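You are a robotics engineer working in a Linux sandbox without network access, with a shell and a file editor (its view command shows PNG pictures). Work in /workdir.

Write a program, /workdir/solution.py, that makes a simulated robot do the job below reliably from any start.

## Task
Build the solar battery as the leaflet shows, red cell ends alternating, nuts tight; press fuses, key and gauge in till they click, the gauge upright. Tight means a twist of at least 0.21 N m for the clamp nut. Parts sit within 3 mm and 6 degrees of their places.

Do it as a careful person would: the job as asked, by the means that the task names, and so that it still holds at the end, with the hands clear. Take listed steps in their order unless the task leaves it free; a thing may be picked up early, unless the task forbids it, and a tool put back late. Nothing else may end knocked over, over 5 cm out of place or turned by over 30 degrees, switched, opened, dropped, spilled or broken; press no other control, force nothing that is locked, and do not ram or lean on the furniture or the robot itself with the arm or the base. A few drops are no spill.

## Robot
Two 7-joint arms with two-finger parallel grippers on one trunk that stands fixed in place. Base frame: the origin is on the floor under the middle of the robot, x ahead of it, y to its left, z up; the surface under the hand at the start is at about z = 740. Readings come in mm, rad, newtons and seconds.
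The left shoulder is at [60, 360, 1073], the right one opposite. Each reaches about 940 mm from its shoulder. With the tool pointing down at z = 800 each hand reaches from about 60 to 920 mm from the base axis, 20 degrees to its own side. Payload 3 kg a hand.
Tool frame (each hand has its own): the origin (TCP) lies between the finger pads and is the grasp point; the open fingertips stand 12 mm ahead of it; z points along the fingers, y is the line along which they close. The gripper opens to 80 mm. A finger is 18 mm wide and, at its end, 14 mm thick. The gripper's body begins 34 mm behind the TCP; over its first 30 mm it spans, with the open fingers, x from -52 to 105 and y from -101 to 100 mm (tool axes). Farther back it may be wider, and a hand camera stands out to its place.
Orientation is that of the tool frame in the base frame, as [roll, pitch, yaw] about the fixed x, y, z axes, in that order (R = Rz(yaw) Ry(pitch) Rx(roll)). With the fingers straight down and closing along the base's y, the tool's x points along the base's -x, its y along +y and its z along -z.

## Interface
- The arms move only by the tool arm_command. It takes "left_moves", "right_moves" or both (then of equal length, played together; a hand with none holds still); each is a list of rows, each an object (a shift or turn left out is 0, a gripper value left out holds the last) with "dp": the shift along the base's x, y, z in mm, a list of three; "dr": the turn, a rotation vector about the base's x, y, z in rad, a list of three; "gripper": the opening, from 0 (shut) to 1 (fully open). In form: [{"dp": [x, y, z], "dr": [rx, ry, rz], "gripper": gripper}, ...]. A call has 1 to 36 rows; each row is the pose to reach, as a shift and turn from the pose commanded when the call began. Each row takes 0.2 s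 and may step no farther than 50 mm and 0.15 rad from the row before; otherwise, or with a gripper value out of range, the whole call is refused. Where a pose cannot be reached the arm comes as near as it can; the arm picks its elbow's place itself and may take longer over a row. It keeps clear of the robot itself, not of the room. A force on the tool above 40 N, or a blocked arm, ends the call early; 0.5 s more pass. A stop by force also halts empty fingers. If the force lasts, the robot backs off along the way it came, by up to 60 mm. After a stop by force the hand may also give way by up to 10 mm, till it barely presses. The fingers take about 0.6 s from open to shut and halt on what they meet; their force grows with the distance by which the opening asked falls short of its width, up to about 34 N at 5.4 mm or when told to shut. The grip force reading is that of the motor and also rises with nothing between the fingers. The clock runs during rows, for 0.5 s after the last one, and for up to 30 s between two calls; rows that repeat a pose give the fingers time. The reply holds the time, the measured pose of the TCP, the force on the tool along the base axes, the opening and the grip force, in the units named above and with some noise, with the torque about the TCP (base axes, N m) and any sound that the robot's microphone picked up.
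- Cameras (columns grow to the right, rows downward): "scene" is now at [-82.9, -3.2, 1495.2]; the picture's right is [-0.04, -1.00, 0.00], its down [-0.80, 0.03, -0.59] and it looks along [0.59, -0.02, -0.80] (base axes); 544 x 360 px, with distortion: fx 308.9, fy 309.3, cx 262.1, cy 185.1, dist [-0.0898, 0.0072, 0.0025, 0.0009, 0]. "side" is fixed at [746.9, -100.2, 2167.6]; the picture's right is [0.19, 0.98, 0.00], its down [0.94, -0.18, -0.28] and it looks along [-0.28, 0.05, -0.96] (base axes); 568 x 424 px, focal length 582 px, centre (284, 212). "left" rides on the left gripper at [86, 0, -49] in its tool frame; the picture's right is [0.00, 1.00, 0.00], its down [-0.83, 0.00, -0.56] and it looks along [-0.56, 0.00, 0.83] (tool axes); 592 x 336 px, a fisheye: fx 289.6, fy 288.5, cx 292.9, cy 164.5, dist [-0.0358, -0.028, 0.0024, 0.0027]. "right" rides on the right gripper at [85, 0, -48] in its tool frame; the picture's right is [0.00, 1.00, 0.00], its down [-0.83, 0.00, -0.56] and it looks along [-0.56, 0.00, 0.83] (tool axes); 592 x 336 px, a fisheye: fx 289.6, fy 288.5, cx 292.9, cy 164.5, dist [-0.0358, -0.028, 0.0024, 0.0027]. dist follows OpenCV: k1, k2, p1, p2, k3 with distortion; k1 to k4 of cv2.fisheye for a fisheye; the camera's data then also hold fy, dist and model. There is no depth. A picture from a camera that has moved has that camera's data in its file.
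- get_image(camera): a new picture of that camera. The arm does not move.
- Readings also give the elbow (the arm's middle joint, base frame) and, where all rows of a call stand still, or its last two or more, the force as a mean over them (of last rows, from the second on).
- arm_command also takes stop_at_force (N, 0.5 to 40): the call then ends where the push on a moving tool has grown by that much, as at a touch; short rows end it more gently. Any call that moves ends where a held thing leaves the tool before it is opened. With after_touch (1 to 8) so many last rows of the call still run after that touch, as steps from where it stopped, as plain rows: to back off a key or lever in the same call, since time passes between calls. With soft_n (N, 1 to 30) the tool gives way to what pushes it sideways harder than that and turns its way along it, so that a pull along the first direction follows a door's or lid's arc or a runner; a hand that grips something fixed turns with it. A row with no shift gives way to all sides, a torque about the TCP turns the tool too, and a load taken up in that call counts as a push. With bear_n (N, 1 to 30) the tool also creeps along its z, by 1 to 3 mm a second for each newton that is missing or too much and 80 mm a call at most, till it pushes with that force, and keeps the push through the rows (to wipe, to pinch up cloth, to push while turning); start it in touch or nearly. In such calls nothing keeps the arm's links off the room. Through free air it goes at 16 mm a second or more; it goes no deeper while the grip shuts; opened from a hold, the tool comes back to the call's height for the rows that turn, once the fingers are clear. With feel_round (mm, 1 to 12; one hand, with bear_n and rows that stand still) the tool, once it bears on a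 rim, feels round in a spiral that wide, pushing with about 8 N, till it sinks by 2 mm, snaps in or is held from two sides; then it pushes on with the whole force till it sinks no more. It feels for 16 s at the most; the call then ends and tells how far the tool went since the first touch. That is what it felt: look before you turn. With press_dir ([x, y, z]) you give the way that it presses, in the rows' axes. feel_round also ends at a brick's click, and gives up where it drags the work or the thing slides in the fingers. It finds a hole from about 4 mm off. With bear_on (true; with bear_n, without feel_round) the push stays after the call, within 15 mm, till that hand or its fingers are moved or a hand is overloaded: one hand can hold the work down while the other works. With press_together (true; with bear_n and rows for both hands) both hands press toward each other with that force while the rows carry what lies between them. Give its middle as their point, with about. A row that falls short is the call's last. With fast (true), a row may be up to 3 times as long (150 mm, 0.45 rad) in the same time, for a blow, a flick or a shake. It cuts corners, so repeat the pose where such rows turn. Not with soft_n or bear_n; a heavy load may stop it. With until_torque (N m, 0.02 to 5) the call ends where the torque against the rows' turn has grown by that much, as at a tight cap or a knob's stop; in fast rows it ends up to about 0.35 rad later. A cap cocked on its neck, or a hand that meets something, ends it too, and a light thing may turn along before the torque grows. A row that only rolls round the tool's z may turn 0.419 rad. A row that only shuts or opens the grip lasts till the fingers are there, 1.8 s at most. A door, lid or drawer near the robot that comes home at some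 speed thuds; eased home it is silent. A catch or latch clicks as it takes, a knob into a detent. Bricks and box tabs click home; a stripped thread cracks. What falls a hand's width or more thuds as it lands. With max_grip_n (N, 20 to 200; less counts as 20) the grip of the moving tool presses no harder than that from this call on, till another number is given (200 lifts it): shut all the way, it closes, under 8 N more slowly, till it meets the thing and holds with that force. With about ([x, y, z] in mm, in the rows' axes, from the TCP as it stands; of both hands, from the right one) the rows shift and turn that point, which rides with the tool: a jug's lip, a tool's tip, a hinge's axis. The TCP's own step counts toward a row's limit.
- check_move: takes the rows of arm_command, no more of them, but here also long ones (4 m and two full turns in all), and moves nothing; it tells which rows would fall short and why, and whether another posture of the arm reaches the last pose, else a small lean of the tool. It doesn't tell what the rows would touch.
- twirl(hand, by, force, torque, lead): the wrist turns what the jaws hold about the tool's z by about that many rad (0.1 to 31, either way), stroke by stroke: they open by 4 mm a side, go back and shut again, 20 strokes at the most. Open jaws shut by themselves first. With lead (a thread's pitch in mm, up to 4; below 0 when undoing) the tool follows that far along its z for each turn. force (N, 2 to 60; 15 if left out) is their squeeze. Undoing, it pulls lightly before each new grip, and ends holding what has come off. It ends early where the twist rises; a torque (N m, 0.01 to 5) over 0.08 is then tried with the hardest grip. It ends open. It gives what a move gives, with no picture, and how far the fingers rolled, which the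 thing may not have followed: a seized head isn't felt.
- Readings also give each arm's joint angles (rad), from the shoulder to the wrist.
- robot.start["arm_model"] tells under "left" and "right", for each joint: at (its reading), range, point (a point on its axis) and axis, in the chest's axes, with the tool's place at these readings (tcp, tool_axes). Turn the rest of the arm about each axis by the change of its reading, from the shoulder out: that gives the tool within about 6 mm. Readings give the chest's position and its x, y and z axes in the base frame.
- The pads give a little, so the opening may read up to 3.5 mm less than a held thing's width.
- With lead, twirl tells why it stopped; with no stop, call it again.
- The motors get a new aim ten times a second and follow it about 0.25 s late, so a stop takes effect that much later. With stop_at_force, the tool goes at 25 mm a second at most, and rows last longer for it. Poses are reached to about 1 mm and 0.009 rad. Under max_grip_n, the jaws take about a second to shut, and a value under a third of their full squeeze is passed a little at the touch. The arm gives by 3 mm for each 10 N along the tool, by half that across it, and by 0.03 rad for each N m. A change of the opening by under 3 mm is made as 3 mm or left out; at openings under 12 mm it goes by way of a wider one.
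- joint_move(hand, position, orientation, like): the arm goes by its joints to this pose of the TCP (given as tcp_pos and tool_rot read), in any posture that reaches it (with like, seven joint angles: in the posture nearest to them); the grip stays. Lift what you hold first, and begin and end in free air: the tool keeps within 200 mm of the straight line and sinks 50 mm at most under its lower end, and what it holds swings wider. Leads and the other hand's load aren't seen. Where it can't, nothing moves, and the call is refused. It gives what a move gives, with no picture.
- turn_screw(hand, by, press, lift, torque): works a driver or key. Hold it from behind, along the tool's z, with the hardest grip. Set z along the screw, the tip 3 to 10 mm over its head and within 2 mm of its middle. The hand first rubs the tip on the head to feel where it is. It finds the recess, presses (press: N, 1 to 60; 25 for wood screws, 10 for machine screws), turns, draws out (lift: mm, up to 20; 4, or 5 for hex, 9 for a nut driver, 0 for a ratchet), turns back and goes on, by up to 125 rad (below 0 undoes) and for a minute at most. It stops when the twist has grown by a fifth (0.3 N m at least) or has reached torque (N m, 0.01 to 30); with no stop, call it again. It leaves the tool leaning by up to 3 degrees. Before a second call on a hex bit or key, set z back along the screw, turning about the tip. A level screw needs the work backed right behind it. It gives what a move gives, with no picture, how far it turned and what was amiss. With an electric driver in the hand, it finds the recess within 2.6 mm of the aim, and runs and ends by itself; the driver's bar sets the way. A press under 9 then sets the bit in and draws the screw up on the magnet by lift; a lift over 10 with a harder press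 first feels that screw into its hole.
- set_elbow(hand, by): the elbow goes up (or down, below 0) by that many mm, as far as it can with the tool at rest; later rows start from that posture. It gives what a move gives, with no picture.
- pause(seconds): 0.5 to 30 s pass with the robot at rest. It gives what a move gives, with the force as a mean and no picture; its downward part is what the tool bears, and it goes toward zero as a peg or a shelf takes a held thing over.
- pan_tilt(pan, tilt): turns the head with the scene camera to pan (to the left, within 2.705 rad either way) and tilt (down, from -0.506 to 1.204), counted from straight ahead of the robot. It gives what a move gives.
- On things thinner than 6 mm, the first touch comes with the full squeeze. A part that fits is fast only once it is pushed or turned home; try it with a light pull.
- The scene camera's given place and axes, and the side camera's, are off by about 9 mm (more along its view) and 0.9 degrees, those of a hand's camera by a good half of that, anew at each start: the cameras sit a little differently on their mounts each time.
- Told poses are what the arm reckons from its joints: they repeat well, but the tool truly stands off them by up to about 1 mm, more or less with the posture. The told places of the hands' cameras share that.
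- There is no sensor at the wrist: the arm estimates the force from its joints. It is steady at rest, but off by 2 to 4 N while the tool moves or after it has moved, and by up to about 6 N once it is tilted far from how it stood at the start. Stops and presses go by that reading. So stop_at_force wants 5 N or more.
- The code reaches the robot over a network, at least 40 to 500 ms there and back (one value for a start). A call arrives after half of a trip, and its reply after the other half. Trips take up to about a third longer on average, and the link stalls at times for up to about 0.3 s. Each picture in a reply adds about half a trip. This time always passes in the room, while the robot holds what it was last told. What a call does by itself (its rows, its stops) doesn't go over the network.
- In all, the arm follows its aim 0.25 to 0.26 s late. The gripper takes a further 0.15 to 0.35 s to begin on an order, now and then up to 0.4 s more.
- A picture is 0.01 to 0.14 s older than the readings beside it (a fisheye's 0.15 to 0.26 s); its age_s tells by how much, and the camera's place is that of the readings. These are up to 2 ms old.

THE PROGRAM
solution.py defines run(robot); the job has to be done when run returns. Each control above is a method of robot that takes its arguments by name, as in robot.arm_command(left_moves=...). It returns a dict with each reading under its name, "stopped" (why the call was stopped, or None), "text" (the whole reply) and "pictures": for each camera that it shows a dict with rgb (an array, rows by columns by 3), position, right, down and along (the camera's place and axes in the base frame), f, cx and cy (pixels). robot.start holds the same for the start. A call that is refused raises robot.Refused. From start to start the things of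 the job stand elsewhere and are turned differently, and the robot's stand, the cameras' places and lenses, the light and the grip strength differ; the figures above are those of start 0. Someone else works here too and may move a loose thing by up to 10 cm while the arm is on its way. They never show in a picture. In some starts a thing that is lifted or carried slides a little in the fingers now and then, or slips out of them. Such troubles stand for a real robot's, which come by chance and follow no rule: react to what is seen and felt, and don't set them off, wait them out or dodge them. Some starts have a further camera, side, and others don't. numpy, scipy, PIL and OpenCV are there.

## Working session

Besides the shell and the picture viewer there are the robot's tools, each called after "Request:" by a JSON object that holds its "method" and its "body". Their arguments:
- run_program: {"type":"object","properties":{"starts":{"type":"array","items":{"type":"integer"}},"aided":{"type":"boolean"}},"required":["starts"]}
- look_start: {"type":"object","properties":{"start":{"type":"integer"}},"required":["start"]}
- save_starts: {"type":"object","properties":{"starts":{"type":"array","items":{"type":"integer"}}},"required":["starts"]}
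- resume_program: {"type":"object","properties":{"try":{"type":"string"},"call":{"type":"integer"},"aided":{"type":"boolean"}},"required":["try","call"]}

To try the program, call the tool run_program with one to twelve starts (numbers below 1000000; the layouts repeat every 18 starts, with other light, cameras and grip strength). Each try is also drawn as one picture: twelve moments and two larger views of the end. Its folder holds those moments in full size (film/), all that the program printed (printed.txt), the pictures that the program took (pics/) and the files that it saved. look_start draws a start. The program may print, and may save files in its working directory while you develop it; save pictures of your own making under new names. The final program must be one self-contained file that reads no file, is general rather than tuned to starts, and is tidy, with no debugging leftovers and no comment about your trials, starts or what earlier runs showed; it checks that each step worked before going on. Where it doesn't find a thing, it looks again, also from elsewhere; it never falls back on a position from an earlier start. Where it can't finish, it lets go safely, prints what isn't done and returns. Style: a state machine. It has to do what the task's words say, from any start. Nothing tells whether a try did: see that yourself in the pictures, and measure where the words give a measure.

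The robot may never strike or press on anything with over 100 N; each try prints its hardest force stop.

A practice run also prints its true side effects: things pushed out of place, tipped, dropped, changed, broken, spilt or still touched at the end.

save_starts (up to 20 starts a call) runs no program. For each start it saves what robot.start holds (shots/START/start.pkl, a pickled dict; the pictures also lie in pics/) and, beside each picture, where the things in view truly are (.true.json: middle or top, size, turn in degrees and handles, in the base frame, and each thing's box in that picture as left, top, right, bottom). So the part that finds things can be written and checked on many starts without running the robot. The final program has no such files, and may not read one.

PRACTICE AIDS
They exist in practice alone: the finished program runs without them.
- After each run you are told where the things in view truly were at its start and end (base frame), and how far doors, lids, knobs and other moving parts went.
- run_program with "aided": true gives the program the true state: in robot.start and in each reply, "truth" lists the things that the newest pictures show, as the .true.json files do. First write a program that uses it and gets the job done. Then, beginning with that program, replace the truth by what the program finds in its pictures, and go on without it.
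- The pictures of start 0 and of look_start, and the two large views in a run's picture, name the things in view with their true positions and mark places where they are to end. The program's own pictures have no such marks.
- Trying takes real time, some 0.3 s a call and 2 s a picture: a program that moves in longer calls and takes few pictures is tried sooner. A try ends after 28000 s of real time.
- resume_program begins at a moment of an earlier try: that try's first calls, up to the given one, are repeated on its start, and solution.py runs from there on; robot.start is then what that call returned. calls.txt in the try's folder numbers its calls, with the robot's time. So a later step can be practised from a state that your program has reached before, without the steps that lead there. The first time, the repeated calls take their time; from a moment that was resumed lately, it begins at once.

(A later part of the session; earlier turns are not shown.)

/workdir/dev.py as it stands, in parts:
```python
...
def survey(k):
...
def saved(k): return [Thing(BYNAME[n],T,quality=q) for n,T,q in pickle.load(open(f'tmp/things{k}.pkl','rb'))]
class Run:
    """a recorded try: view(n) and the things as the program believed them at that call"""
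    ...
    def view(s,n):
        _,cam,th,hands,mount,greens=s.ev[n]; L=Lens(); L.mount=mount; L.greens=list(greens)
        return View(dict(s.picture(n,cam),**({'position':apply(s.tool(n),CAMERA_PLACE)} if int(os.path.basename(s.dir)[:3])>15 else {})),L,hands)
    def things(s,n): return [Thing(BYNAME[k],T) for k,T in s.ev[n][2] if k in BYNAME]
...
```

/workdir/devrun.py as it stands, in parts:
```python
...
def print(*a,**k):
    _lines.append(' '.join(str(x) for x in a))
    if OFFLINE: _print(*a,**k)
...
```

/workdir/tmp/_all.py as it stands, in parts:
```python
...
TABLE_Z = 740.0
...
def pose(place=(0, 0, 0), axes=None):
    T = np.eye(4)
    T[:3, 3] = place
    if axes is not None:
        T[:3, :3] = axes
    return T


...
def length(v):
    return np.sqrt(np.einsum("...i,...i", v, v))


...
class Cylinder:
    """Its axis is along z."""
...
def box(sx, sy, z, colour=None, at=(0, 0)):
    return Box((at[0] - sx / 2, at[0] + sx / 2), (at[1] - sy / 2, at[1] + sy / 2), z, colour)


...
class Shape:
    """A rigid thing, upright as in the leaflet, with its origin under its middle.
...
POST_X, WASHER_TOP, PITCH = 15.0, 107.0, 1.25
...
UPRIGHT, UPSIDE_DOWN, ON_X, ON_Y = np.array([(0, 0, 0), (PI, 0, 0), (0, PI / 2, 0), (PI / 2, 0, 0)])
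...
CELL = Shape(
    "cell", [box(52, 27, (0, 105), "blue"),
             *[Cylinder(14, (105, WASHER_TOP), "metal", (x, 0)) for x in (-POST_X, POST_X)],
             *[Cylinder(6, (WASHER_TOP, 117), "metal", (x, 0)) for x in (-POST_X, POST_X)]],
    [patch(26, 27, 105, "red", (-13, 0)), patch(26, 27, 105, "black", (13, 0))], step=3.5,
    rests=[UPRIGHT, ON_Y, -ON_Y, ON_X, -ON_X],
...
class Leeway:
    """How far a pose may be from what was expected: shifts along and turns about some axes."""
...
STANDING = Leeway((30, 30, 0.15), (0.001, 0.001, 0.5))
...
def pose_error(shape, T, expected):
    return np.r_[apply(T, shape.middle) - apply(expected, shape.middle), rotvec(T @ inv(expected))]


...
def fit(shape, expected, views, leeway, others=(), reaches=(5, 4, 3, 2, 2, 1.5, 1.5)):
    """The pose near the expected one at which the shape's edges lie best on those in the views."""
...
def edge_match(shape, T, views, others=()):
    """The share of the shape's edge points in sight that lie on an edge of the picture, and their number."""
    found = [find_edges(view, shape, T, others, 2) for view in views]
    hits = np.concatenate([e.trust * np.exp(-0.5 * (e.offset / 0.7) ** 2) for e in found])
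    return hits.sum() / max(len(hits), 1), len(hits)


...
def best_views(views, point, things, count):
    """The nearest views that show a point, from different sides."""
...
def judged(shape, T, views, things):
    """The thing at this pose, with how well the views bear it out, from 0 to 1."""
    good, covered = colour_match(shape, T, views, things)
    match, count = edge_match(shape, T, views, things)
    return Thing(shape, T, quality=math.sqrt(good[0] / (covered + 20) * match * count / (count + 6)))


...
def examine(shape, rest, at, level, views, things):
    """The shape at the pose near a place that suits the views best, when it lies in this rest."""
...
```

```bash
cd /workdir && cat src/i_plan.py src/c_hand.py; cat dev.py t21.py t24.py build.py ed.py
```

```text
# ---------------------------------------------------------------- the leaflet's steps, and how to hold each part

@dataclass(eq=False)
class Step:
    """A part's place in the case's frame. entry is the height over that place at which it meets its rim or post."""
    shape: Shape
    place: np.ndarray
    entry: float
    ending: str = "rest"
    part: Thing = None
    troubles: int = 0
    bumps: int = 0
    plans: int = 0
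    setbacks: Counter = field(default_factory=Counter)

    def twins(self):
        """The turns about the upright that leave the step done."""
        count = 1 if self.shape is GAUGE else self.shape.folds or 12
        return [pose(axes=rot(Z * 2 * PI * k / count)) for k in range(count)]


def leaflet_steps():
    washer = FLOOR + WASHER_TOP
    return [
        *[Step(FUSES[colour], pose([SOCKET_X, y, DECK - 12]), 12, "click") for colour, y in FUSE_Y.items()],
        Step(KEY, pose([SOCKET_X, KEY_Y, DECK - 16]), 16, "click"),
        Step(GAUGE, pose([SOCKET_X, GAUGE_Y, DECK - 14]), 14, "click"),
        *[Step(INSULATOR, pose([0, y, FLOOR]), 40 - FLOOR) for y in SLOT_Y],
        *[Step(CELL, pose([0, y, FLOOR], rot(Z * PI * k)), 40 - FLOOR) for k, y in enumerate(POCKET_Y)],
        *[Step(LINK, pose([POST_X * (-1) ** k, y, washer]), 10) for k, y in enumerate(SLOT_Y)],
        Step(TERMINALS["red"], pose([-POST_X, POCKET_Y[0], washer]), 10),
        Step(TERMINALS["black"], pose([-POST_X, POCKET_Y[3], washer]), 10),
        Step(PRESSURE_PLATE, pose([0, 0, SHOULDER]), ROD_TOP - SHOULDER),
        *[Step(NUT, pose([0, y, SHOULDER + 12]), ROD_TOP - SHOULDER - 12, "screw") for y in ROD_Y]]


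@dataclass
class Hold:
    arm: Arm
    grip: Grip
    cost: float


@dataclass
class Plan:
    """The holds through which a part goes on its way to the target, and its pose as it passes from hand to hand."""
    part: Thing
    holds: list
    target: np.ndarray
    meeting: np.ndarray = None

    @property
    def cost(self):
        return sum(hold.cost for hold in self.holds) + HANDOVER_COST * (len(self.holds) - 1)


LEAST_PLAY, HANDOVER_COST, SETBACK_COST, HANDOVER_Z, HOVER = 2.5, 12.0, 8.0, 1075.0, 110.0


class Planner:
    """Chooses the arms and grips for taking a part to a target. things are all that stands about, but for the part.

    setbacks counts how often each grip has failed. caution is the extra room that the hand needs where it lifts the part.
    """

    def __init__(self, arms, things, setbacks, caution=0.0):
        self.arms, self.things, self.setbacks, self.caution, self.known = arms, things, setbacks, caution, {}

    def crowding(self, T, width, spare=0.0):
        """The cost of letting the hand down to a pose; infinite if it doesn't fit."""
        key = (*np.round(T[:3].ravel(), 2) + 0.0, width)
            room = FAR if T[2, 2] < -0.8 else -FAR
            for up in (0, 60):
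                if room >= 0:
                    room = min(room, clearance(shifted(T, Z * up), width + 2 * LEAST_PLAY, self.things))
            self.known[key] = room
        return max(0.0, 6 - self.known[key]) ** 2 / 5 if self.known[key] >= spare else math.inf

    def reaches(self, arm, T):
        """Whether the arm gets down to a pose from over it."""
        key = (*np.round(T[:3].ravel(), 2) + 0.0, arm)
            rise = max(HOVER, CRUISE_Z + 30 - T[2, 3])
            course = arm.course(*arm.ready, shifted(T, Z * rise)) if stretch(arm, T) < 12 else None
            joints = arm.follow(course[1], [shifted(T, Z * rise / 2), T]) if course else None
            self.known[key] = joints is not None and wrist_clearance(arm, joints, self.things) >= 0

    def holds(self, T, grips, spare=0.0):
        """The holds that have room at a part in this pose, the cheapest first."""
        options = [(self.crowding(T @ grip.T, grip.width, spare), grip) for grip in grips]
        return sorted((Hold(arm, grip, cost + grip.cost / 2 + SETBACK_COST * self.setbacks[grip] + stretch(arm, T @ grip.T))
                       for cost, grip in options if cost < math.inf for arm in self.arms), key=lambda hold: hold.cost)

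    def lifts(self, part, most):
        """The holds in reach that lift the part: first its own grips, then rough ones."""
        for rough in (False, True):
            holds = self.holds(part.T, pinches(part) if rough else part.shape.grips, self.caution)
            yield list(itertools.islice((hold for hold in holds if self.reaches(hold.arm, part.T @ hold.grip.T)), most))

    def ease(self, part):
        """2 if one of its own grips lifts the part, 1 if only a rough one does, else 0."""
        return next((2 - k for k, lifts in enumerate(self.lifts(part, 1)) if lifts), 0)

    def plan(self, part, targets):
        """The cheapest plan that is in reach, or None."""
        lifts, plans = self.holds(part.T, part.shape.grips, self.caution), []
        for target in targets:
            for first, last in itertools.product(lifts, self.holds(target, part.shape.grips)):
                if first.arm is last.arm and first.grip is last.grip:
                    plans.append(Plan(part, [replace(first, cost=first.cost + last.cost)], target))
                elif first.arm is not last.arm and abs(first.grip.approach @ last.grip.approach) < 0.1:
                    plans.append(Plan(part, [first, last], target))
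        return next(filter(self.works, sorted(plans, key=lambda plan: plan.cost)), None)

    def works(self, plan):
        """Tells whether the arms can follow the plan, and fills in where they meet."""
        first, last = plan.holds[0], plan.holds[-1]
        if not (self.reaches(first.arm, plan.part.T @ first.grip.T) and self.reaches(last.arm, plan.target @ last.grip.T)):
            return False
        plan.meeting = self.meeting(first, last) if first is not last and can_pass(first.grip, last.grip) else None
        return first is last or plan.meeting is not None

    def meeting(self, giver, taker):
        """A pose of the part in which the giver holds it from the side and the taker comes from above, or None."""
        hanging = pose(axes=taker.grip.hanging)
        side = hanging @ giver.grip.T
        for x, bearing in itertools.product((430, 500, 370), (1.2, 0.8, 1.57, 0.4)):
            turn = -giver.arm.side * bearing - math.atan2(side[1, 2], side[0, 2])
            T = pose([x, 0, HANDOVER_Z - side[2, 3]], rot(Z * turn)) @ hanging
            if giver.arm.course(*giver.arm.ready, T @ giver.grip.T) and self.reaches(taker.arm, T @ taker.grip.T):
                return T
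        return None

    def shift(self, part, lifts, target):
        """The cheapest plan by which one of these holds takes the part to the target, or None."""
        holds = [replace(hold, cost=hold.cost + stretch(hold.arm, target @ hold.grip.T) + crowding) for hold in lifts
                 if (crowding := self.crowding(target @ hold.grip.T, hold.grip.width)) < math.inf]
        return next(filter(self.works, (Plan(part, [hold], target) for hold in sorted(holds, key=lambda hold: hold.cost))), None)

    def aside(self, part, on_table, wanted=lambda T: True):
        """A plan that takes the part to an open place on the table that is wanted there, or None."""
        for lifts in filter(None, self.lifts(part, 16)):
            plans = filter(None, (self.shift(part, lifts, T) for T in open_places(part, self.things, on_table)))
            if plan := next((plan for plan in itertools.islice(plans, 32) if wanted(plan.target)), None):
                return plan
        return None

    def turning(self, part, on_table):
        """A plan that lays a part that is upside down on its side, or sets one on its side upright; None if there is none."""
        rest = next(rest for rest in part.shape.rests if (abs(rest[2, 2]) < 0.5 if part.upside_down else rest[2, 2] > 0.9))
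        return self.plan(part, open_places(Thing(part.shape, pose(part.T[:3, 3], rest)), self.things, on_table, 8))

    def unload(self, arm, on_table):
        """A plan that sets what the arm holds down on an open place."""
        hanging = Thing(arm.held.shape, pose(arm.held.T[:3, 3], arm.grip.hanging))
        for T in open_places(hanging, self.things, on_table):
            if self.crowding(T @ inv(arm.in_hand), arm.grip.width) < math.inf and self.reaches(arm, T @ inv(arm.in_hand)):
                return Plan(arm.held, [Hold(arm, arm.grip, 0)], T)
        raise Trouble(f"there is no room to put the {arm.held.shape.name} down")


@cache
def can_pass(first, second):
    """Whether a second hand can come down on a part that a first one holds, and the first one draw back."""
    ways = itertools.chain(
        ((first.T, first.width, shifted(second.T, -second.approach * up), second.width + 8) for up in (0, 15, 35)),
        ((first.T @ pose(-Z * back), first.width + 8, second.T, second.width) for back in (0, 15, 35)))
    return all(hands_clearance(*way) >= 0 for way in ways)


def pinches(part):
    """Rough grips from above across a small part's outline, whichever way it lies."""
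    if part.shape.radius > 50:
        return []
    points = apply(part.T, part.shape.hull)
    level = max(points[:, 2].min() + 1.5, points[:, 2].max() - 19)
    points, found = points[points[:, 2] > level - 1] - part.middle, []
    for turn, offset in itertools.product(np.arange(12) * PI / 12, (0, -4, 4)):
        across, closing, _ = rot(Z * turn).T
        spanned = points[np.abs(points @ across - offset) < 10] @ closing
        if len(spanned) and (width := np.ptp(spanned)) < FULL_OPENING - 12:
            tips = [*(part.middle + across * offset + closing * (spanned.min() + width / 2))[:2], level]
            found += [replace(grip, T=inv(part.T) @ grip.T, hanging=grip.hanging @ part.T[:3, :3], rough=True)
                      for grip in grips(tips, closing, -Z, width, LEANS, width / 2 + abs(offset))]
    return found


def stretch(arm, T):
    """The cost of a tool pose for an arm: far out, close in, over on the other side, or with the wrist wound far round."""
    out = T[:2, 3] - 200 * T[:2, 2] - arm.pivots[0, :2]
    wound = abs(wrap(yaw_and_tilt(T)[0] - math.atan2(out[1], out[0]) + 0.75 * arm.side))
    beyond = [(340 - length(out)) / 35, (-arm.side * T[1, 3] - 150) / 80, wound - 1.6]
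    return ((length(out) - 520) / 170) ** 2 + np.sum(np.maximum(beyond, 0) ** 2)


def open_places(part, things, on_table, count=120):
    """Poses on the table for the part, lying as it does now: the roomiest and nearest first."""
    grid = lattice(CHART_X, CHART_Y, [TABLE_Z])
    room = ndimage.distance_transform_edt(on_table.reshape(len(CHART_X), -1)).ravel() * CHART_STEP - 10
    for thing in things:
        outline = cKDTree(apply(thing.T, thinned(thing.shape.hull, 1500))[:, :2])
        keep_off = 60 if thing.shape is CASE else 30 * (top_of(thing) > TABLE_Z + 45)
        room = np.minimum(room, outline.query(grid[:, :2], distance_upper_bound=160)[0] - keep_off)
    room = room.reshape(len(CHART_X), -1)
    spots, places = lattice(np.arange(260, 760, 20), np.arange(-600, 700, 20)), []
    effort = length(spots - part.middle[:2]) / 30 + length(spots - [450, 0]) / 25
    for turn in np.arange(-3, 5) * PI / 4 - wrap(4 * heading(part.T)) / 4 * part.upright:
        T = resting(part.shape, rot(Z * turn) @ part.T[:3, :3], np.zeros(3), TABLE_Z)
        cells = (spots[:, None] + apply(T, thinned(part.shape.hull, 80))[:, :2] - grid[0, :2]) / CHART_STEP
        least = ndimage.map_coordinates(room, np.moveaxis(cells, -1, 0), order=1).min(1)
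        merit = np.where(least > 8, np.minimum(least, 45) - effort - abs(turn), -np.inf)
        while merit.max() > -np.inf:
            places.append((merit.max(), shifted(T, [*spots[merit.argmax()], 0])))
            merit[length(spots - spots[merit.argmax()]) < 70] = -np.inf
    return [T for _, T in sorted(places, key=lambda place: -place[0])[:count]]


def next_plan(arms, things, step, case, on_table, caution):
    """The plan for the step, or else one that moves a part aside to make it possible; None if neither."""
    loose = [thing for thing in things if thing.shape.grips and not thing.fitted]
    targets = [case.T @ step.place @ twin for twin in step.twins()]

    def planner(*without, more=()):
        return Planner(arms, [thing for thing in things if thing not in without] + list(more), step.setbacks, caution)

    def freeing(part, blockers, wanted=lambda T: True):
        """Moves the part aside, or else the nearest of the things that may be in its way."""
        plan = planner(part).aside(part, on_table, wanted)
        near = sorted((thing for thing in blockers if thing is not part),
                      key=lambda thing: things_gap(thing, part) + length(thing.middle - part.middle))
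        if not plan and not planner(part).ease(part):
            for k, blocker in enumerate(near[:4]):
                if planner(part, *near[:k + 1]).ease(part):
                    return freeing(blocker, near)
        return plan

    ghost = Thing(step.shape, targets[0])
    for later in loose:
        if later.shape is not step.shape and length(later.middle - ghost.middle) < later.shape.radius + 170:
            ease = planner(*loose, more=[ghost]).ease(later)
            if ease < 2 and ease < planner(*loose).ease(later) and (plan := freeing(later, loose)):
                return plan

    def onward(own, part):
        """A hand-over gives a quarter turn, and a gauge has to show its dial before it is taken to its place."""
        if part.upside_down or (part.shape is GAUGE and not part.upright):
            return own.turning(part, on_table)
        return own.plan(part, targets)

    parts = [thing for thing in loose if thing.shape is step.shape]
    plans = [plan for part in parts if (plan := onward(planner(part), part))]
    if plans:
        return min(plans, key=lambda plan: plan.cost)
    for part in parts:
        own = planner(part)
        if plan := freeing(part, loose, lambda T: onward(own, Thing(part.shape, T))):
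            return plan
    near = sorted((thing for thing in loose if length(thing.middle - ghost.middle) < 170), key=top_of, reverse=True)
    if any(onward(planner(part, *near), part) for part in parts):
        for blocker in near:
            if plan := freeing(blocker, loose, lambda T: length((T - ghost.T)[:2, 3]) > 190):
                return plan
    return None


# ---------------------------------------------------------------- the hand's own shape, in its tool frame

CAMERA_PLACE, CAMERA_PITCH = np.array([86.0, 0.0, -49.0]), 0.597
CAMERA_AXIS = np.array([-math.sin(CAMERA_PITCH), 0.0, math.cos(CAMERA_PITCH)])
FINGERTIP, FULL_OPENING = 12.0, 80.0
FINGER_MARGIN, BODY_MARGIN = 1.0, 5.0


class Hull:
    """A convex piece of the hand, given by cross sections (z, x from, x to, y from, y to) from the front back.

    side tells which finger it moves with, 0 for none.
    """

    def __init__(self, *sections, side=0):
        self.side, self.margin = side, FINGER_MARGIN if side else BODY_MARGIN
        corners = np.array([(x, y, z) for z, x0, x1, y0, y1 in sections for x in (x0, x1) for y in (y0, y1)], float)
        self.planes = np.unique(ConvexHull(corners).equations.round(5), axis=0)
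        self.middle = (corners.min(0) + corners.max(0)) / 2
        self.radius = length(corners - self.middle).max()
        step = 3.5 if side else 9
        rings = [ring for a, b in zip(sections, sections[1:])
                 for ring in np.linspace(a, b, math.ceil(np.abs(np.subtract(a, b)).max() / step) + 1)]
        points = np.unique(np.vstack([lattice(fenced(*sorted(r[1:3]), step), fenced(*sorted(r[3:]), step), r[:1])
                                      for r in rings]), axis=0)
        self.skin = points[self.distance(points) > -2]

    def distance(self, points):
        return (points @ self.planes[:, :3].T + self.planes[:, 3]).max(-1)

    def hides(self, points, eye, margin):
        height = self.planes[:, :3] @ eye + self.planes[:, 3] - margin
        slope = (points - eye) @ self.planes[:, :3].T
        t = -height / np.where(np.abs(slope) < 1e-9, 1e-9, slope)
        enter, leave = np.where(slope < 0, t, 0).max(1), np.where(slope >= 0, t, 1).min(1)
        return enter < np.minimum(leave, 1)

    def placed(self, T, opening):
        return T @ pose(Y * self.side * opening / 2)


FINGERS = [Hull(*[(z, -x, x, side * y0, side * y1) for z, x, y0, y1 in piece], side=side) for side in (-1, 1) for piece in (
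    [(FINGERTIP, 9, 0, 14), (-6, 9.5, 0, 14)],
    [(-6, 9.5, 6, 14), (-23, 10.5, 11, 24.5), (-34, 10.5, 11, 24.5)])]
PALM = Hull((-33, -11, 11, -91, 91), (-48, -15, 15, -102, 102), (-72, -21, 21, -104, 104), (-140, -24, 24, -92, 92))
HAND = [*FINGERS, PALM,
        Hull((-41, -53, -28, -18, 18), (-86, -53, -28, -18, 18)),
        Hull((-44, 86, 95, -14, 14), (-59, 69, 106, -14, 14), (-76, 72, 90, -14, 14)),
        Hull((-60, 68, 80, -6, 6), (-82, 20, 74, -6, 6), (-94, 20, 34, -6, 6)),
        Hull((-76, -32, 32, -32, 32), (-100, -44, 44, -44, 44), (-200, -46, 46, -46, 46))]
HAND_SKIN = np.vstack([hull.skin for hull in HAND])
HAND_SIDES, HAND_MARGINS = np.vstack([np.tile([hull.side, hull.margin], (len(hull.skin), 1)) for hull in HAND]).T


def hand_points(T, opening):
    return apply(T, HAND_SKIN + np.outer(HAND_SIDES, Y) * opening / 2)
import glob,pickle,sys,time
_src=''.join(open(f).read() for f in sorted(glob.glob('/workdir/src/*.py')))
open('/workdir/tmp/_all.py','w').write(_src)
exec(compile(_src,'/workdir/tmp/_all.py','exec'))
from geo import mosaic,lab,grid
np.set_printoptions(precision=2,suppress=True,linewidth=170)
def draw(view,things,scale=2,others=(),crop=None,flip=True):
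    im=cv2.resize(np.clip(view.image,0,255).astype(np.uint8),None,fx=scale,fy=scale,interpolation=cv2.INTER_CUBIC)
    allp=[]
    for t in things:
        P=apply(t.T,t.shape.contours(apply(inv(t.T),view.eye))[0])
        P=P[view.sees(P+0.5*unit(view.eye-P),[o for o in list(things)+list(others) if o is not t])]
        uv=(view.project(P)+0.5)*scale-0.5; allp.append(uv)
        for u,v in uv: cv2.circle(im,(int(round(u*4)),int(round(v*4))),3,(255,0,255),-1,cv2.LINE_AA,2)
    if crop is not None:
        c=((view.project(np.array(crop[0],float))+0.5)*scale).astype(int); r=crop[1]
        im=cv2.getRectSubPix(im,(2*r,2*r),(float(c[0]),float(c[1])))
    return np.ascontiguousarray(im[::-1,::-1]) if flip and view.fisheye else im
PAL=np.array([(0,90,0),(255,0,0),(255,130,0),(255,255,0),(160,255,60),(0,80,255),(190,140,100),(90,0,110),(128,128,128),(255,255,255),(0,255,255),(0,255,255)])
def classes(view):
    c=view.colours[:10]; return (PAL[c.argmax(0)]*(c.max(0)[...,None]/255)).astype(np.uint8)
def tool_of(reply,name):
    return pose(reply[name+'_tcp_pos'],Rotation.from_euler('xyz',reply[name+'_tool_rot']).as_matrix()),reply[name+'_grip_width']
def load_views(run):
    """-> start, lenses, list of (camera, View, call no)"""
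    L=pickle.load(open(f'runs/{run}/rec.pkl','rb'))
    lenses={k:Lens() for k in ('left','right','scene','side')}; hands={}; out=[]
    for n,(name,kw,r) in enumerate(L):
        for a in ('left','right'):
            if a+'_tcp_pos' in r: hands[a]=tool_of(r,a)
        for cam,p in (r.get('pictures') or {}).items():
            out.append((cam,View(p,lenses[cam],list(hands.values())),n))
    return L[0][2],lenses,out
def truth(k):
    seen={}
    for f in glob.glob(f'shots/{k}/pics/*.true.json'):
        for t in __import__('json').load(open(f))['things']: seen[(t['name'],tuple(t['centre']))]=t
    return list(seen.values())
import os
SURVEYS={k:f'006_start{k}' for k in (0,1,2)}|{k:f'008_start{k}' for k in (3,4,5,6,8,11,14,16)}
def survey(k):
    s,lenses,V=load_views(SURVEYS[k]); f=f'tmp/cal{k}.pkl'
    if not os.path.exists(f):
        d={}
        for cam in ('right','left'):
            case=calibrate_on_case(lenses[cam],[v for c,v,n in V if c==cam and n>0][-7:]); d[cam]=(lenses[cam].mount,case.T)
        pickle.dump(d,open(f,'wb'))
    d=pickle.load(open(f,'rb'))
    for cam in d: lenses[cam].mount=d[cam][0]
    views=[v for c,v,n in V if c in d and n>0]
    T=d['right'][1].copy(); T[2,3]=TABLE_Z
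    return s,V,views,Thing(CASE,fit(CASE,T,views,STANDING,reaches=(3,2,1.5)))
ALL=[FULL_RACK,CASE,BLOCK,RACK,LEAFLET,KEY,GAUGE,INSULATOR,CELL,LINK,PRESSURE_PLATE,NUT,*FUSES.values(),*TERMINALS.values()]
BYNAME={s.name:s for s in ALL}
def saved(k): return [Thing(BYNAME[n],T,quality=q) for n,T,q in pickle.load(open(f'tmp/things{k}.pkl','rb'))]
class Run:
    """a recorded try: view(n) and the things as the program believed them at that call"""
    def __init__(s,name):
        s.dir=glob.glob(f'/workdir/runs/{name}*')[0]; d=pickle.load(open(s.dir+'/rec.pkl','rb')); s.log=d['log']; s.n0=d['n0']; s.snaps=d['snaps']; s.ev={e[0]:e for e in d['events']}
        s.pics={}
        for f in glob.glob(s.dir+'/pics/*.json'):
            if 'true' not in f: s.pics.setdefault(tuple(__import__('json').load(open(f))['position']),[]).append(f[:-5]+'.png')
    def picture(s,n,cam):
        p=dict(s.log[n-s.n0][2]['pictures'][cam]); fs=s.pics[tuple(p['position'])]
        f=[f for f in fs if os.path.basename(f) in (f'{n:03d}_{cam}.png',f'{n-s.n0:03d}_{cam}.png')] or fs
        p['rgb']=np.ascontiguousarray(cv2.imread(f[0])[...,::-1]); return p
    def view(s,n):
        _,cam,th,hands,mount,greens=s.ev[n]; L=Lens(); L.mount=mount; L.greens=list(greens)
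        return View(dict(s.picture(n,cam),**({'position':apply(s.tool(n),CAMERA_PLACE)} if int(os.path.basename(s.dir)[:3])>15 else {})),L,hands)
    def things(s,n): return [Thing(BYNAME[k],T) for k,T in s.ev[n][2] if k in BYNAME]
    def tool(s,n): return s.ev[n][3][s.ev[n][1]=='left'][0]
from dev import *
R=Run('017_start41'); ns=[n for n in sorted(R.ev) if 338<n][:3]; print(ns)
vs=[R.view(n) for n in ns]; th=R.things(ns[0]); g=lattice(CHART_X,CHART_Y)
ch=Chart(vs,th,np.ones(len(g),bool))
masks=[~v.covered(th,LOOKALIKES['blue']) for v in vs]
for k,rest in enumerate(CELL.rests): print(k,[p.round() for p in ch.spots(CELL,rest,3,masks)])
f=ch.tumbled(CELL,1)
for t in f[:8]: print(round(t.quality,2),t.middle.round(),t.T[2,:3].round(2),round(np.degrees(heading(t.T))),[(o.shape.name,round(things_gap(t,o),1)) for o in th if overlap(t,o)],np.round(edge_match(CELL,t.T,vs,th),2),np.round(np.divide(*colour_match(CELL,t.T,vs,th)),2))
cv2.imwrite('tmp/a.png',np.vstack([np.hstack([draw(v,x,3,crop=([527,339,753],280)) for v in vs]) for x in ([],[f[0]])])[...,::-1])
from dev import *
from t22 import held
cols=[]
R=Run('017_start45')
for n in (307,371,382,385,397):
    v=R.view(n); p=min((t for t in R.things(n) if t.shape is CELL),key=lambda t:length(t.middle-R.tool(n)[:3,3])); c=apply(p.T,[0,0,90])
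    cols.append(np.vstack([draw(v,x,2.5,crop=(c,170)) for x in ([],[p])]))
cv2.imwrite('tmp/a.png',np.hstack(cols)[...,::-1])
"""build.py [dev] [snap=RUN:CALL] [stop=N] [extra.py]"""
import glob,sys,pickle,base64,zlib
src=''.join(open(f).read() for f in sorted(glob.glob('/workdir/src/*.py')))
for a in sys.argv[1:]:
    if a=='dev': src+=open('/workdir/devrun.py').read()
    elif a.startswith('snap='):
        run,n=a[5:].split(':'); d=pickle.load(open(glob.glob(f'/workdir/runs/{run}*/rec.pkl')[0],'rb'))['snaps'][int(n)]
        src+='\nSNAP=%r\n'%base64.b64encode(zlib.compress(pickle.dumps(d))).decode()
    elif a.startswith('stop='): src+='\nSTOP_AFTER=%s\n'%a[5:]
    else: src+=open(a).read()
open('/workdir/solution.py','w').write(src)
compile(src,'solution.py','exec')
def sub(f,a,b):
    f='/workdir/'+f; s=open(f).read(); assert s.count(a)==1,(f,s.count(a),a); open(f,'w').write(s.replace(a,b))
def cut(f,a,b,new):
    """replace from the start of a up to (not including) b"""
    f='/workdir/'+f; s=open(f).read(); i=s.index(a); j=s.index(b,i) if b else len(s); open(f,'w').write(s[:i]+new+s[j:])
```

```bash
cd /workdir && export OMP_NUM_THREADS=1 OPENBLAS_NUM_THREADS=1 && cp -r src old/src_run017b && time python3 t21.py; cat devrun.py; cat t22.py | head -30; cat tr.sh fix.sh; ls runs | tail -30
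```

```text
[344, 346, 348]
0 [array([535., 355., 817.]), array([520., 320., 817.]), array([925., 395., 817.])]
1 [array([535., 350., 756.])]
2 [array([535., 350., 756.])]
3 [array([520., 320., 771.]), array([535., 395., 771.]), array([780., 265., 771.])]
4 [array([520., 320., 771.]), array([535., 395., 771.]), array([780., 265., 771.])]
0.73 [528. 341. 753.] [0. 1. 0.] -30 [('rack', np.float64(-6.4))] [  0.62 407.  ] [0.97]
0.72 [535. 353. 753.] [ 0. -1.  0.] -30 [('rack', np.float64(-6.5))] [  0.63 397.  ] [0.95]
0.42 [540. 350. 766.] [ 1. -0.  0.] -106 [] [  0.25 431.  ] [0.87]
0.42 [534. 340. 766.] [-1.  0.  0.] -105 [] [  0.25 434.  ] [0.87]
0.41 [534. 339. 766.] [-1.  0. -0.] 27 [] [  0.24 433.  ] [0.87]
0.34 [535. 338. 766.] [ 1. -0.  0.] 79 [] [  0.17 438.  ] [0.87]
0.29 [523. 344. 798.] [ 0. -0.  1.] -121 [] [  0.17 624.  ] [0.49]
0.26 [517. 337. 799.] [ 0. -0.  1.] 60 [] [  0.15 620.  ] [0.44]

# ================= development only =================
import pickle as _pk, time as _tm, traceback as _tb, base64 as _b64, zlib as _zl
np.set_printoptions(precision=2,suppress=True,linewidth=170)
SNAP=None; STOP_AFTER=99; OFFLINE=False
_ALL=[FULL_RACK,CASE,BLOCK,RACK,LEAFLET,KEY,GAUGE,INSULATOR,CELL,LINK,PRESSURE_PLATE,NUT,*FUSES.values(),*TERMINALS.values()]
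_print=print; _lines=[]
def print(*a,**k):
    _lines.append(' '.join(str(x) for x in a))
    if OFFLINE: _print(*a,**k)
def note(*a): print('   ',*[round(x,2) if isinstance(x,float) else x for x in a])
class Recorder:
    def __init__(s,robot,start=None,n=0):
        s._r=robot; s.start=dict(start or {},**robot.start); s.Refused=robot.Refused; s.n=s.n0=n; s.log=[('start',{},s.strip(s.start))]; s.snaps={}; s.events=[]
    def strip(s,r): return {k:({c:{a:b for a,b in p.items() if a!='rgb'} for c,p in v.items()} if k=='pictures' else v) for k,v in r.items()}
    def __getattr__(s,name):
        if name.startswith('_'): raise AttributeError(name)
        f=getattr(s._r,name)
        def call(**kw):
            s.n+=1
            r=f(**kw); s.log.append((name,kw,s.strip(r)))
            t=' | '.join(l for l in r.get('text','').split('\n') if l and not l.startswith(('time_s','left_','right_','chest','head pan','left joints','right joints','taken')))
            for a,b in (('the force on the tool changed by as much as was asked',''),('; the commanded pose now lies on the row\'s line, as far along as the tool got',''),('; the commanded pose is now the measured one',''),('tool went since the first touch','went')): t=t.replace(a,b)
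            if t and not t.endswith('hand): '): print(f'      [{s.n}] {name}:',t[:300])
            return r
        return call
    def dump(s):
        if not OFFLINE: _pk.dump(dict(log=s.log,snaps=s.snaps,n0=s.n0,events=s.events),open('rec.pkl','wb'))
def snapshot(j):
    ix=lambda t:None if t is None or t not in j.things else j.things.index(t)
    return dict(n=j.robot.n,start={k:v for k,v in j.robot.start.items() if k!='pictures'},things=[(t.shape.name,t.T.copy(),t.fitted) for t in j.things],
      steps=[(ix(s.part),s.troubles) for s in j.steps],lost=[(t.shape.name,t.T.copy()) for t in j.lost],on_table=np.packbits(j.on_table),
      arms=[dict(mount=a.lens.mount,greens=list(a.lens.greens),ready=a.ready,T=a.T,joints=a.joints,opening=a.opening) for a in j.arms])
def restore(j,d):
    by={s.name:s for s in _ALL}
    j.things=[Thing(by[n],T,f) for n,T,f in d['things']]; j.case=j.things[0]; j.on_table=np.unpackbits(d['on_table'])[:len(CHART_X)*len(CHART_Y)]>0
    j.lost=[Thing(by[n],T) for n,T in d.get('lost',())]
    for s,(i,t) in zip(j.steps,d['steps']): s.part=None if i is None else j.things[i]; s.troubles=t
    for a,e in zip(j.arms,d['arms']):
        a.lens.mount=e['mount']; a.lens.greens=list(e['greens'])
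        for k in ('ready','T','joints','opening'): setattr(a,k,e[k])
def _wrap(name):
    f=getattr(Job,name)
    def g(j):
        if name=='choose':
            j.robot.snaps[j.robot.n]=snapshot(j)
            if sum(s.part is not None for s in j.steps)>=STOP_AFTER: print('STOP at call',j.robot.n); return None
        n=j.robot.n; r=f(j)
        if name=='choose' and j.plan and r==j.approach:
            p=j.plan; gd=lambda g:f"w{g.width:.0f} p{g.T[:3,3].round(0)} z{g.T[:3,2].round(2)}"+' rough'*g.rough
            print(f'@{n} {p.part.shape.name} at {p.part.middle.round(0)} {p.holds[0].arm.name} '+' > '.join(gd(h.grip) for h in p.holds)+f' to {p.target[:3,3].round(0)} yaw {yaw_and_tilt(p.target@p.holds[-1].grip.T)[0]:.1f} cpu {_tm.process_time():.0f}')
        return r
    g.__name__=name; setattr(Job,name,g)
_wrap('choose')
_look=Mover.look
def _dev_look(j,arm):
    v=_look(j,arm); v.n=j.robot.n
    j.robot.events.append((v.n,arm.name,[(t.shape.name,t.T.copy()) for t in j.things],[(a.T,a.opening) for a in j.arms],arm.lens.mount.copy(),list(arm.lens.greens)))
    return v
Mover.look=_dev_look
_sight=Job.sighted
def _dev_sight(j,part,leeway,*a):
    T=part.T; ok=_sight(j,part,leeway,*a)
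    e=pose_error(part.shape,part.T,T)
    note('sight',j.views[-1].n,e[:3].round(1),np.degrees(e[3:]).round(1),judged(part.shape,part.T,j.views[-2:],j.around(part)).quality,'' if ok else 'NOT')
    return ok
Job.sighted=_dev_sight
_disc=Job.discover
def _dev_disc(j,views):
    old=list(j.things); _disc(j,views)
    for t in j.things:
        if t not in old: note('FOUND',t.shape.name,t.middle.round(0),'up',t.T[2,:3].round(2),t.quality)
    if j.missing(): note('MISSING',[s.name for s in j.missing()])
Job.discover=_dev_disc
def run(robot):
    d=SNAP and _pk.loads(_zl.decompress(_b64.b64decode(SNAP)))
    robot=Recorder(robot,d and d['start'],d['n'] if d else 0)
    try:
        job=Job(robot)
        if d: restore(job,d)
        job.run(job.choose if d else job.find_case)
    except Exception: print(_tb.format_exc()[-1500:])
    finally:
        robot.dump(); print('calls',robot.n,'cpu',round(_tm.process_time()),'done',sum(s.part is not None for s in job.steps),'troubles',[(s.shape.name,s.troubles) for s in job.steps if s.troubles])
        if not OFFLINE: open('log.txt','w').write('\n'.join(_lines)+'\n'); _print('\n'.join([l for l in _lines if l[0] not in ' @'][-8:]))
from dev import *
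note=lambda *a:None
def both(part,tool,view):
    shape, closing = part.shape, tool[:3, 1]
    firm = fit(shape, part.T, [view], Leeway((0.3, 1, 0.05), (0.002, 0.002, 0.002), tool[:3, :3]), (), (3, 2, 1.5, 1.5))
    fall = unit(closing * closing[2] - Z)
    shifts = np.outer(np.arange(-2, 12.1), fall)
    poses = [turned(firm, closing * turn, tool[:3, 3]) for turn in np.arange(-3, 4) * 0.05]
    scores = np.array([ridge_match(shape, T, [view], (), shifts) for T in poses])
    turn, shift = np.unravel_index(scores.argmax(), scores.shape)
    leeway = Leeway((0.5, 1, 2), (0.002, 0.05, 0.002), np.array([np.cross(closing, fall), closing, fall]).T)
    return firm,fit(shape, shifted(poses[turn], shifts[shift]), [view], leeway, (), (3, 2, 1.5, 1.5))
def held(R,n):
    T=R.tool(n); return min((t for t in R.things(n) if t.shape.grips),key=lambda t:length(t.middle-T[:3,3]))
if __name__=='__main__':
    cols=[]
    for a in sys.argv[1:]:
        run,n=a.split(':'); n=int(n); R=Run(run); v=R.view(n); p=held(R,n); f,s=both(p,R.tool(n),v)
        cols.append(np.vstack([draw(v,x,4,crop=(p.middle,170)) for x in ([],[Thing(p.shape,f)],[Thing(p.shape,s)])]))
    cv2.imwrite('tmp/a.png',np.hstack(cols)[...,::-1])
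#!/bin/bash
# tr.sh RUN [before] [after]: context of each trouble
for d in runs/$1*; do echo "=== $d"; grep -v "^\.\.\.\." $d/printed.txt | awk '!(s==$0){print} {s=$0}' | grep -E -B${2:-4} -A${3:-2} "^[a-z ]+: |Traceback|MISSING" | cut -c1-${4:-175} | head -${5:-40}; done
#!/bin/bash
# fix.sh RUN: put the dev log where the tools read it
for d in runs/$1*; do [ -f $d/log.txt ] && cp $d/log.txt $d/printed.txt; done
015_start10
015_start12
015_start19
015_start24
015_start7
015_start9
016_start20
016_start21
016_start22
016_start23
016_start26
016_start29
016_start31
016_start32
016_start33
016_start34
016_start35
016_start36
017_start37
017_start38
017_start41
017_start42
017_start43
017_start44
017_start45
017_start46
017_start48
017_start49
017_start50
017_start53
real	0m10.001s
user	0m9.613s
sys	0m0.176s
```

View /workdir/tmp/a.png

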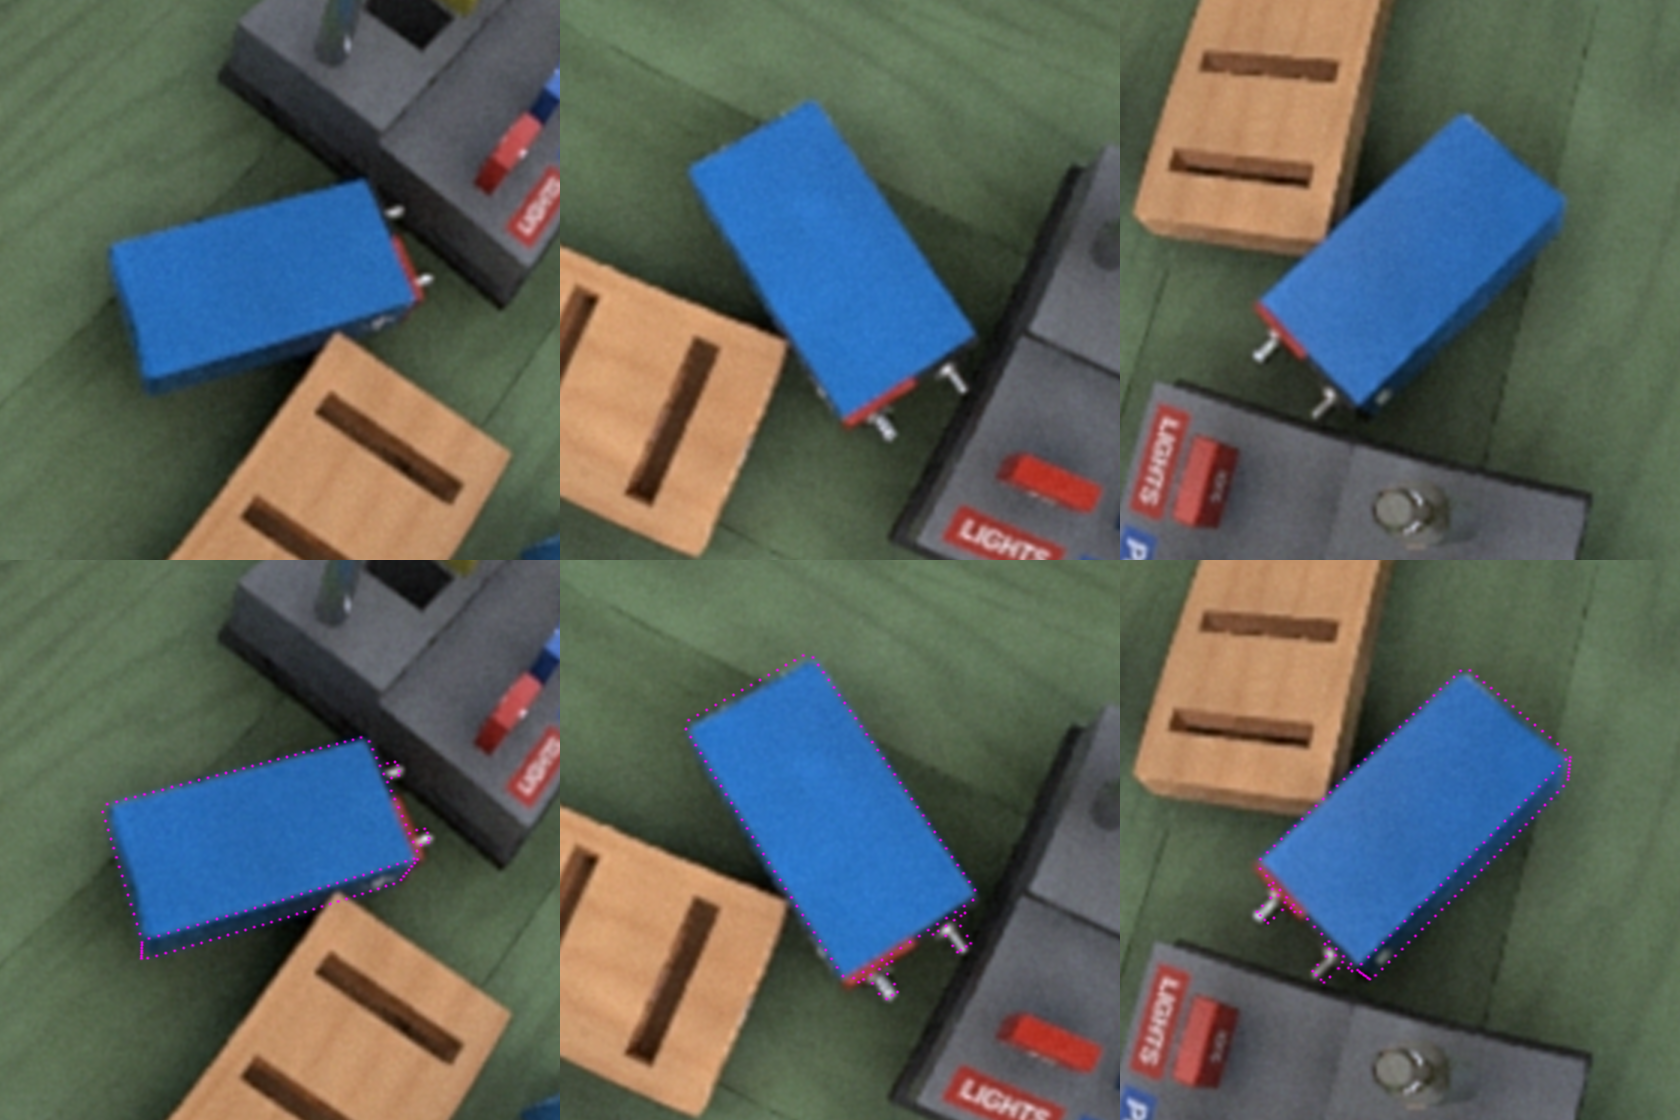

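```bash
cd /workdir && export OMP_NUM_THREADS=1 OPENBLAS_NUM_THREADS=1 && cat > t25.py <<'E'
from dev import *
def mk(cap,gap=0,inset=0):
    return Shape("cell", [box(52, 27, (0, 105-cap), "blue"), box(26-gap-inset, 27-2*inset, (105-cap,105), "red", (-13-gap/2+inset/2, 0)), box(26-gap-inset, 27-2*inset, (105-cap,105), "black", (13+gap/2-inset/2, 0)),
             *[Cylinder(14, (105, WASHER_TOP), "metal", (x, 0)) for x in (-POST_X, POST_X)],
             *[Cylinder(6, (WASHER_TOP, 117), "metal", (x, 0)) for x in (-POST_X, POST_X)]], step=3.5, rests=[UPRIGHT, ON_Y, -ON_Y, ON_X, -ON_X])
cands={'old':CELL}|{str(a):mk(*a) for a in [(2,0,0),(3,0,0),(4,0,0),(3,1,0),(3,0,0.5),(3,1,0.5),(3,0,1)]}
# standing cells in surveys
res={k:[] for k in cands}
for k in (0,3,5,8):
    s,V,views,case=survey(k); th=saved(k)
    for c in [t for t in th if t.shape is CELL]:
        o=[t for t in th if t is not c]; near=best_views(views,c.middle+40*Z,o,4)
        for n,S in cands.items():
            T=fit(S,c.T,near,Leeway((30,30,3),(0.001,0.001,0.5)),o,(3,2,2,1.5,1.5))
            res[n].append([judged(S,T,near,o).quality,edge_match(S,T,near,o)[0],T[2,3]-740,length((T-c.T)[:2,3])])
for n in res: print(n,np.mean(res[n],0).round(3))
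R=Run('017_start41'); vs=[R.view(n) for n in (344,346,348)]; th=R.things(344)
T=examine(CELL,CELL.rests[1],np.array([530.,345,756]),TABLE_Z,vs,th).T
for n,S in cands.items():
    P=fit(S,T@pose([0,0,1.5]),vs,STANDING,th); print(n,round(judged(S,P,vs,th).quality,3),np.round(edge_match(S,P,vs,th),3),pose_error(S,P,T)[:3])
E
python3 t25.py
```

```text
old [ 0.77  0.7  -0.42  0.24]
(2, 0, 0) [ 0.78  0.72 -0.38  0.31]
(3, 0, 0) [ 0.77  0.71 -0.11  0.25]
(4, 0, 0) [0.75 0.68 0.13 0.21]
(3, 1, 0) [ 0.75  0.68 -0.1   0.25]
(3, 0, 0.5) [0.76 0.69 0.03 0.29]
(3, 1, 0.5) [0.74 0.66 0.07 0.3 ]
(3, 0, 1) [0.74 0.65 0.12 0.26]
old 0.831 [  0.73 408.  ] [ 0.08  0.18 -0.11]
(2, 0, 0) 0.764 [  0.62 505.  ] [-0.36 -0.71 -0.06]
(3, 0, 0) 0.852 [  0.75 519.  ] [ 0.3   0.53 -0.12]
(4, 0, 0) 0.857 [  0.76 512.  ] [-0.01 -0.04 -0.1 ]
(3, 1, 0) 0.851 [  0.75 520.  ] [ 0.29  0.49 -0.1 ]
(3, 0, 0.5) 0.846 [  0.74 468.  ] [ 0.2   0.39 -0.11]
(3, 1, 0.5) 0.842 [  0.74 469.  ] [ 0.19  0.34 -0.1 ]
(3, 0, 1) 0.842 [  0.73 469.  ] [ 0.19  0.35 -0.11]
```

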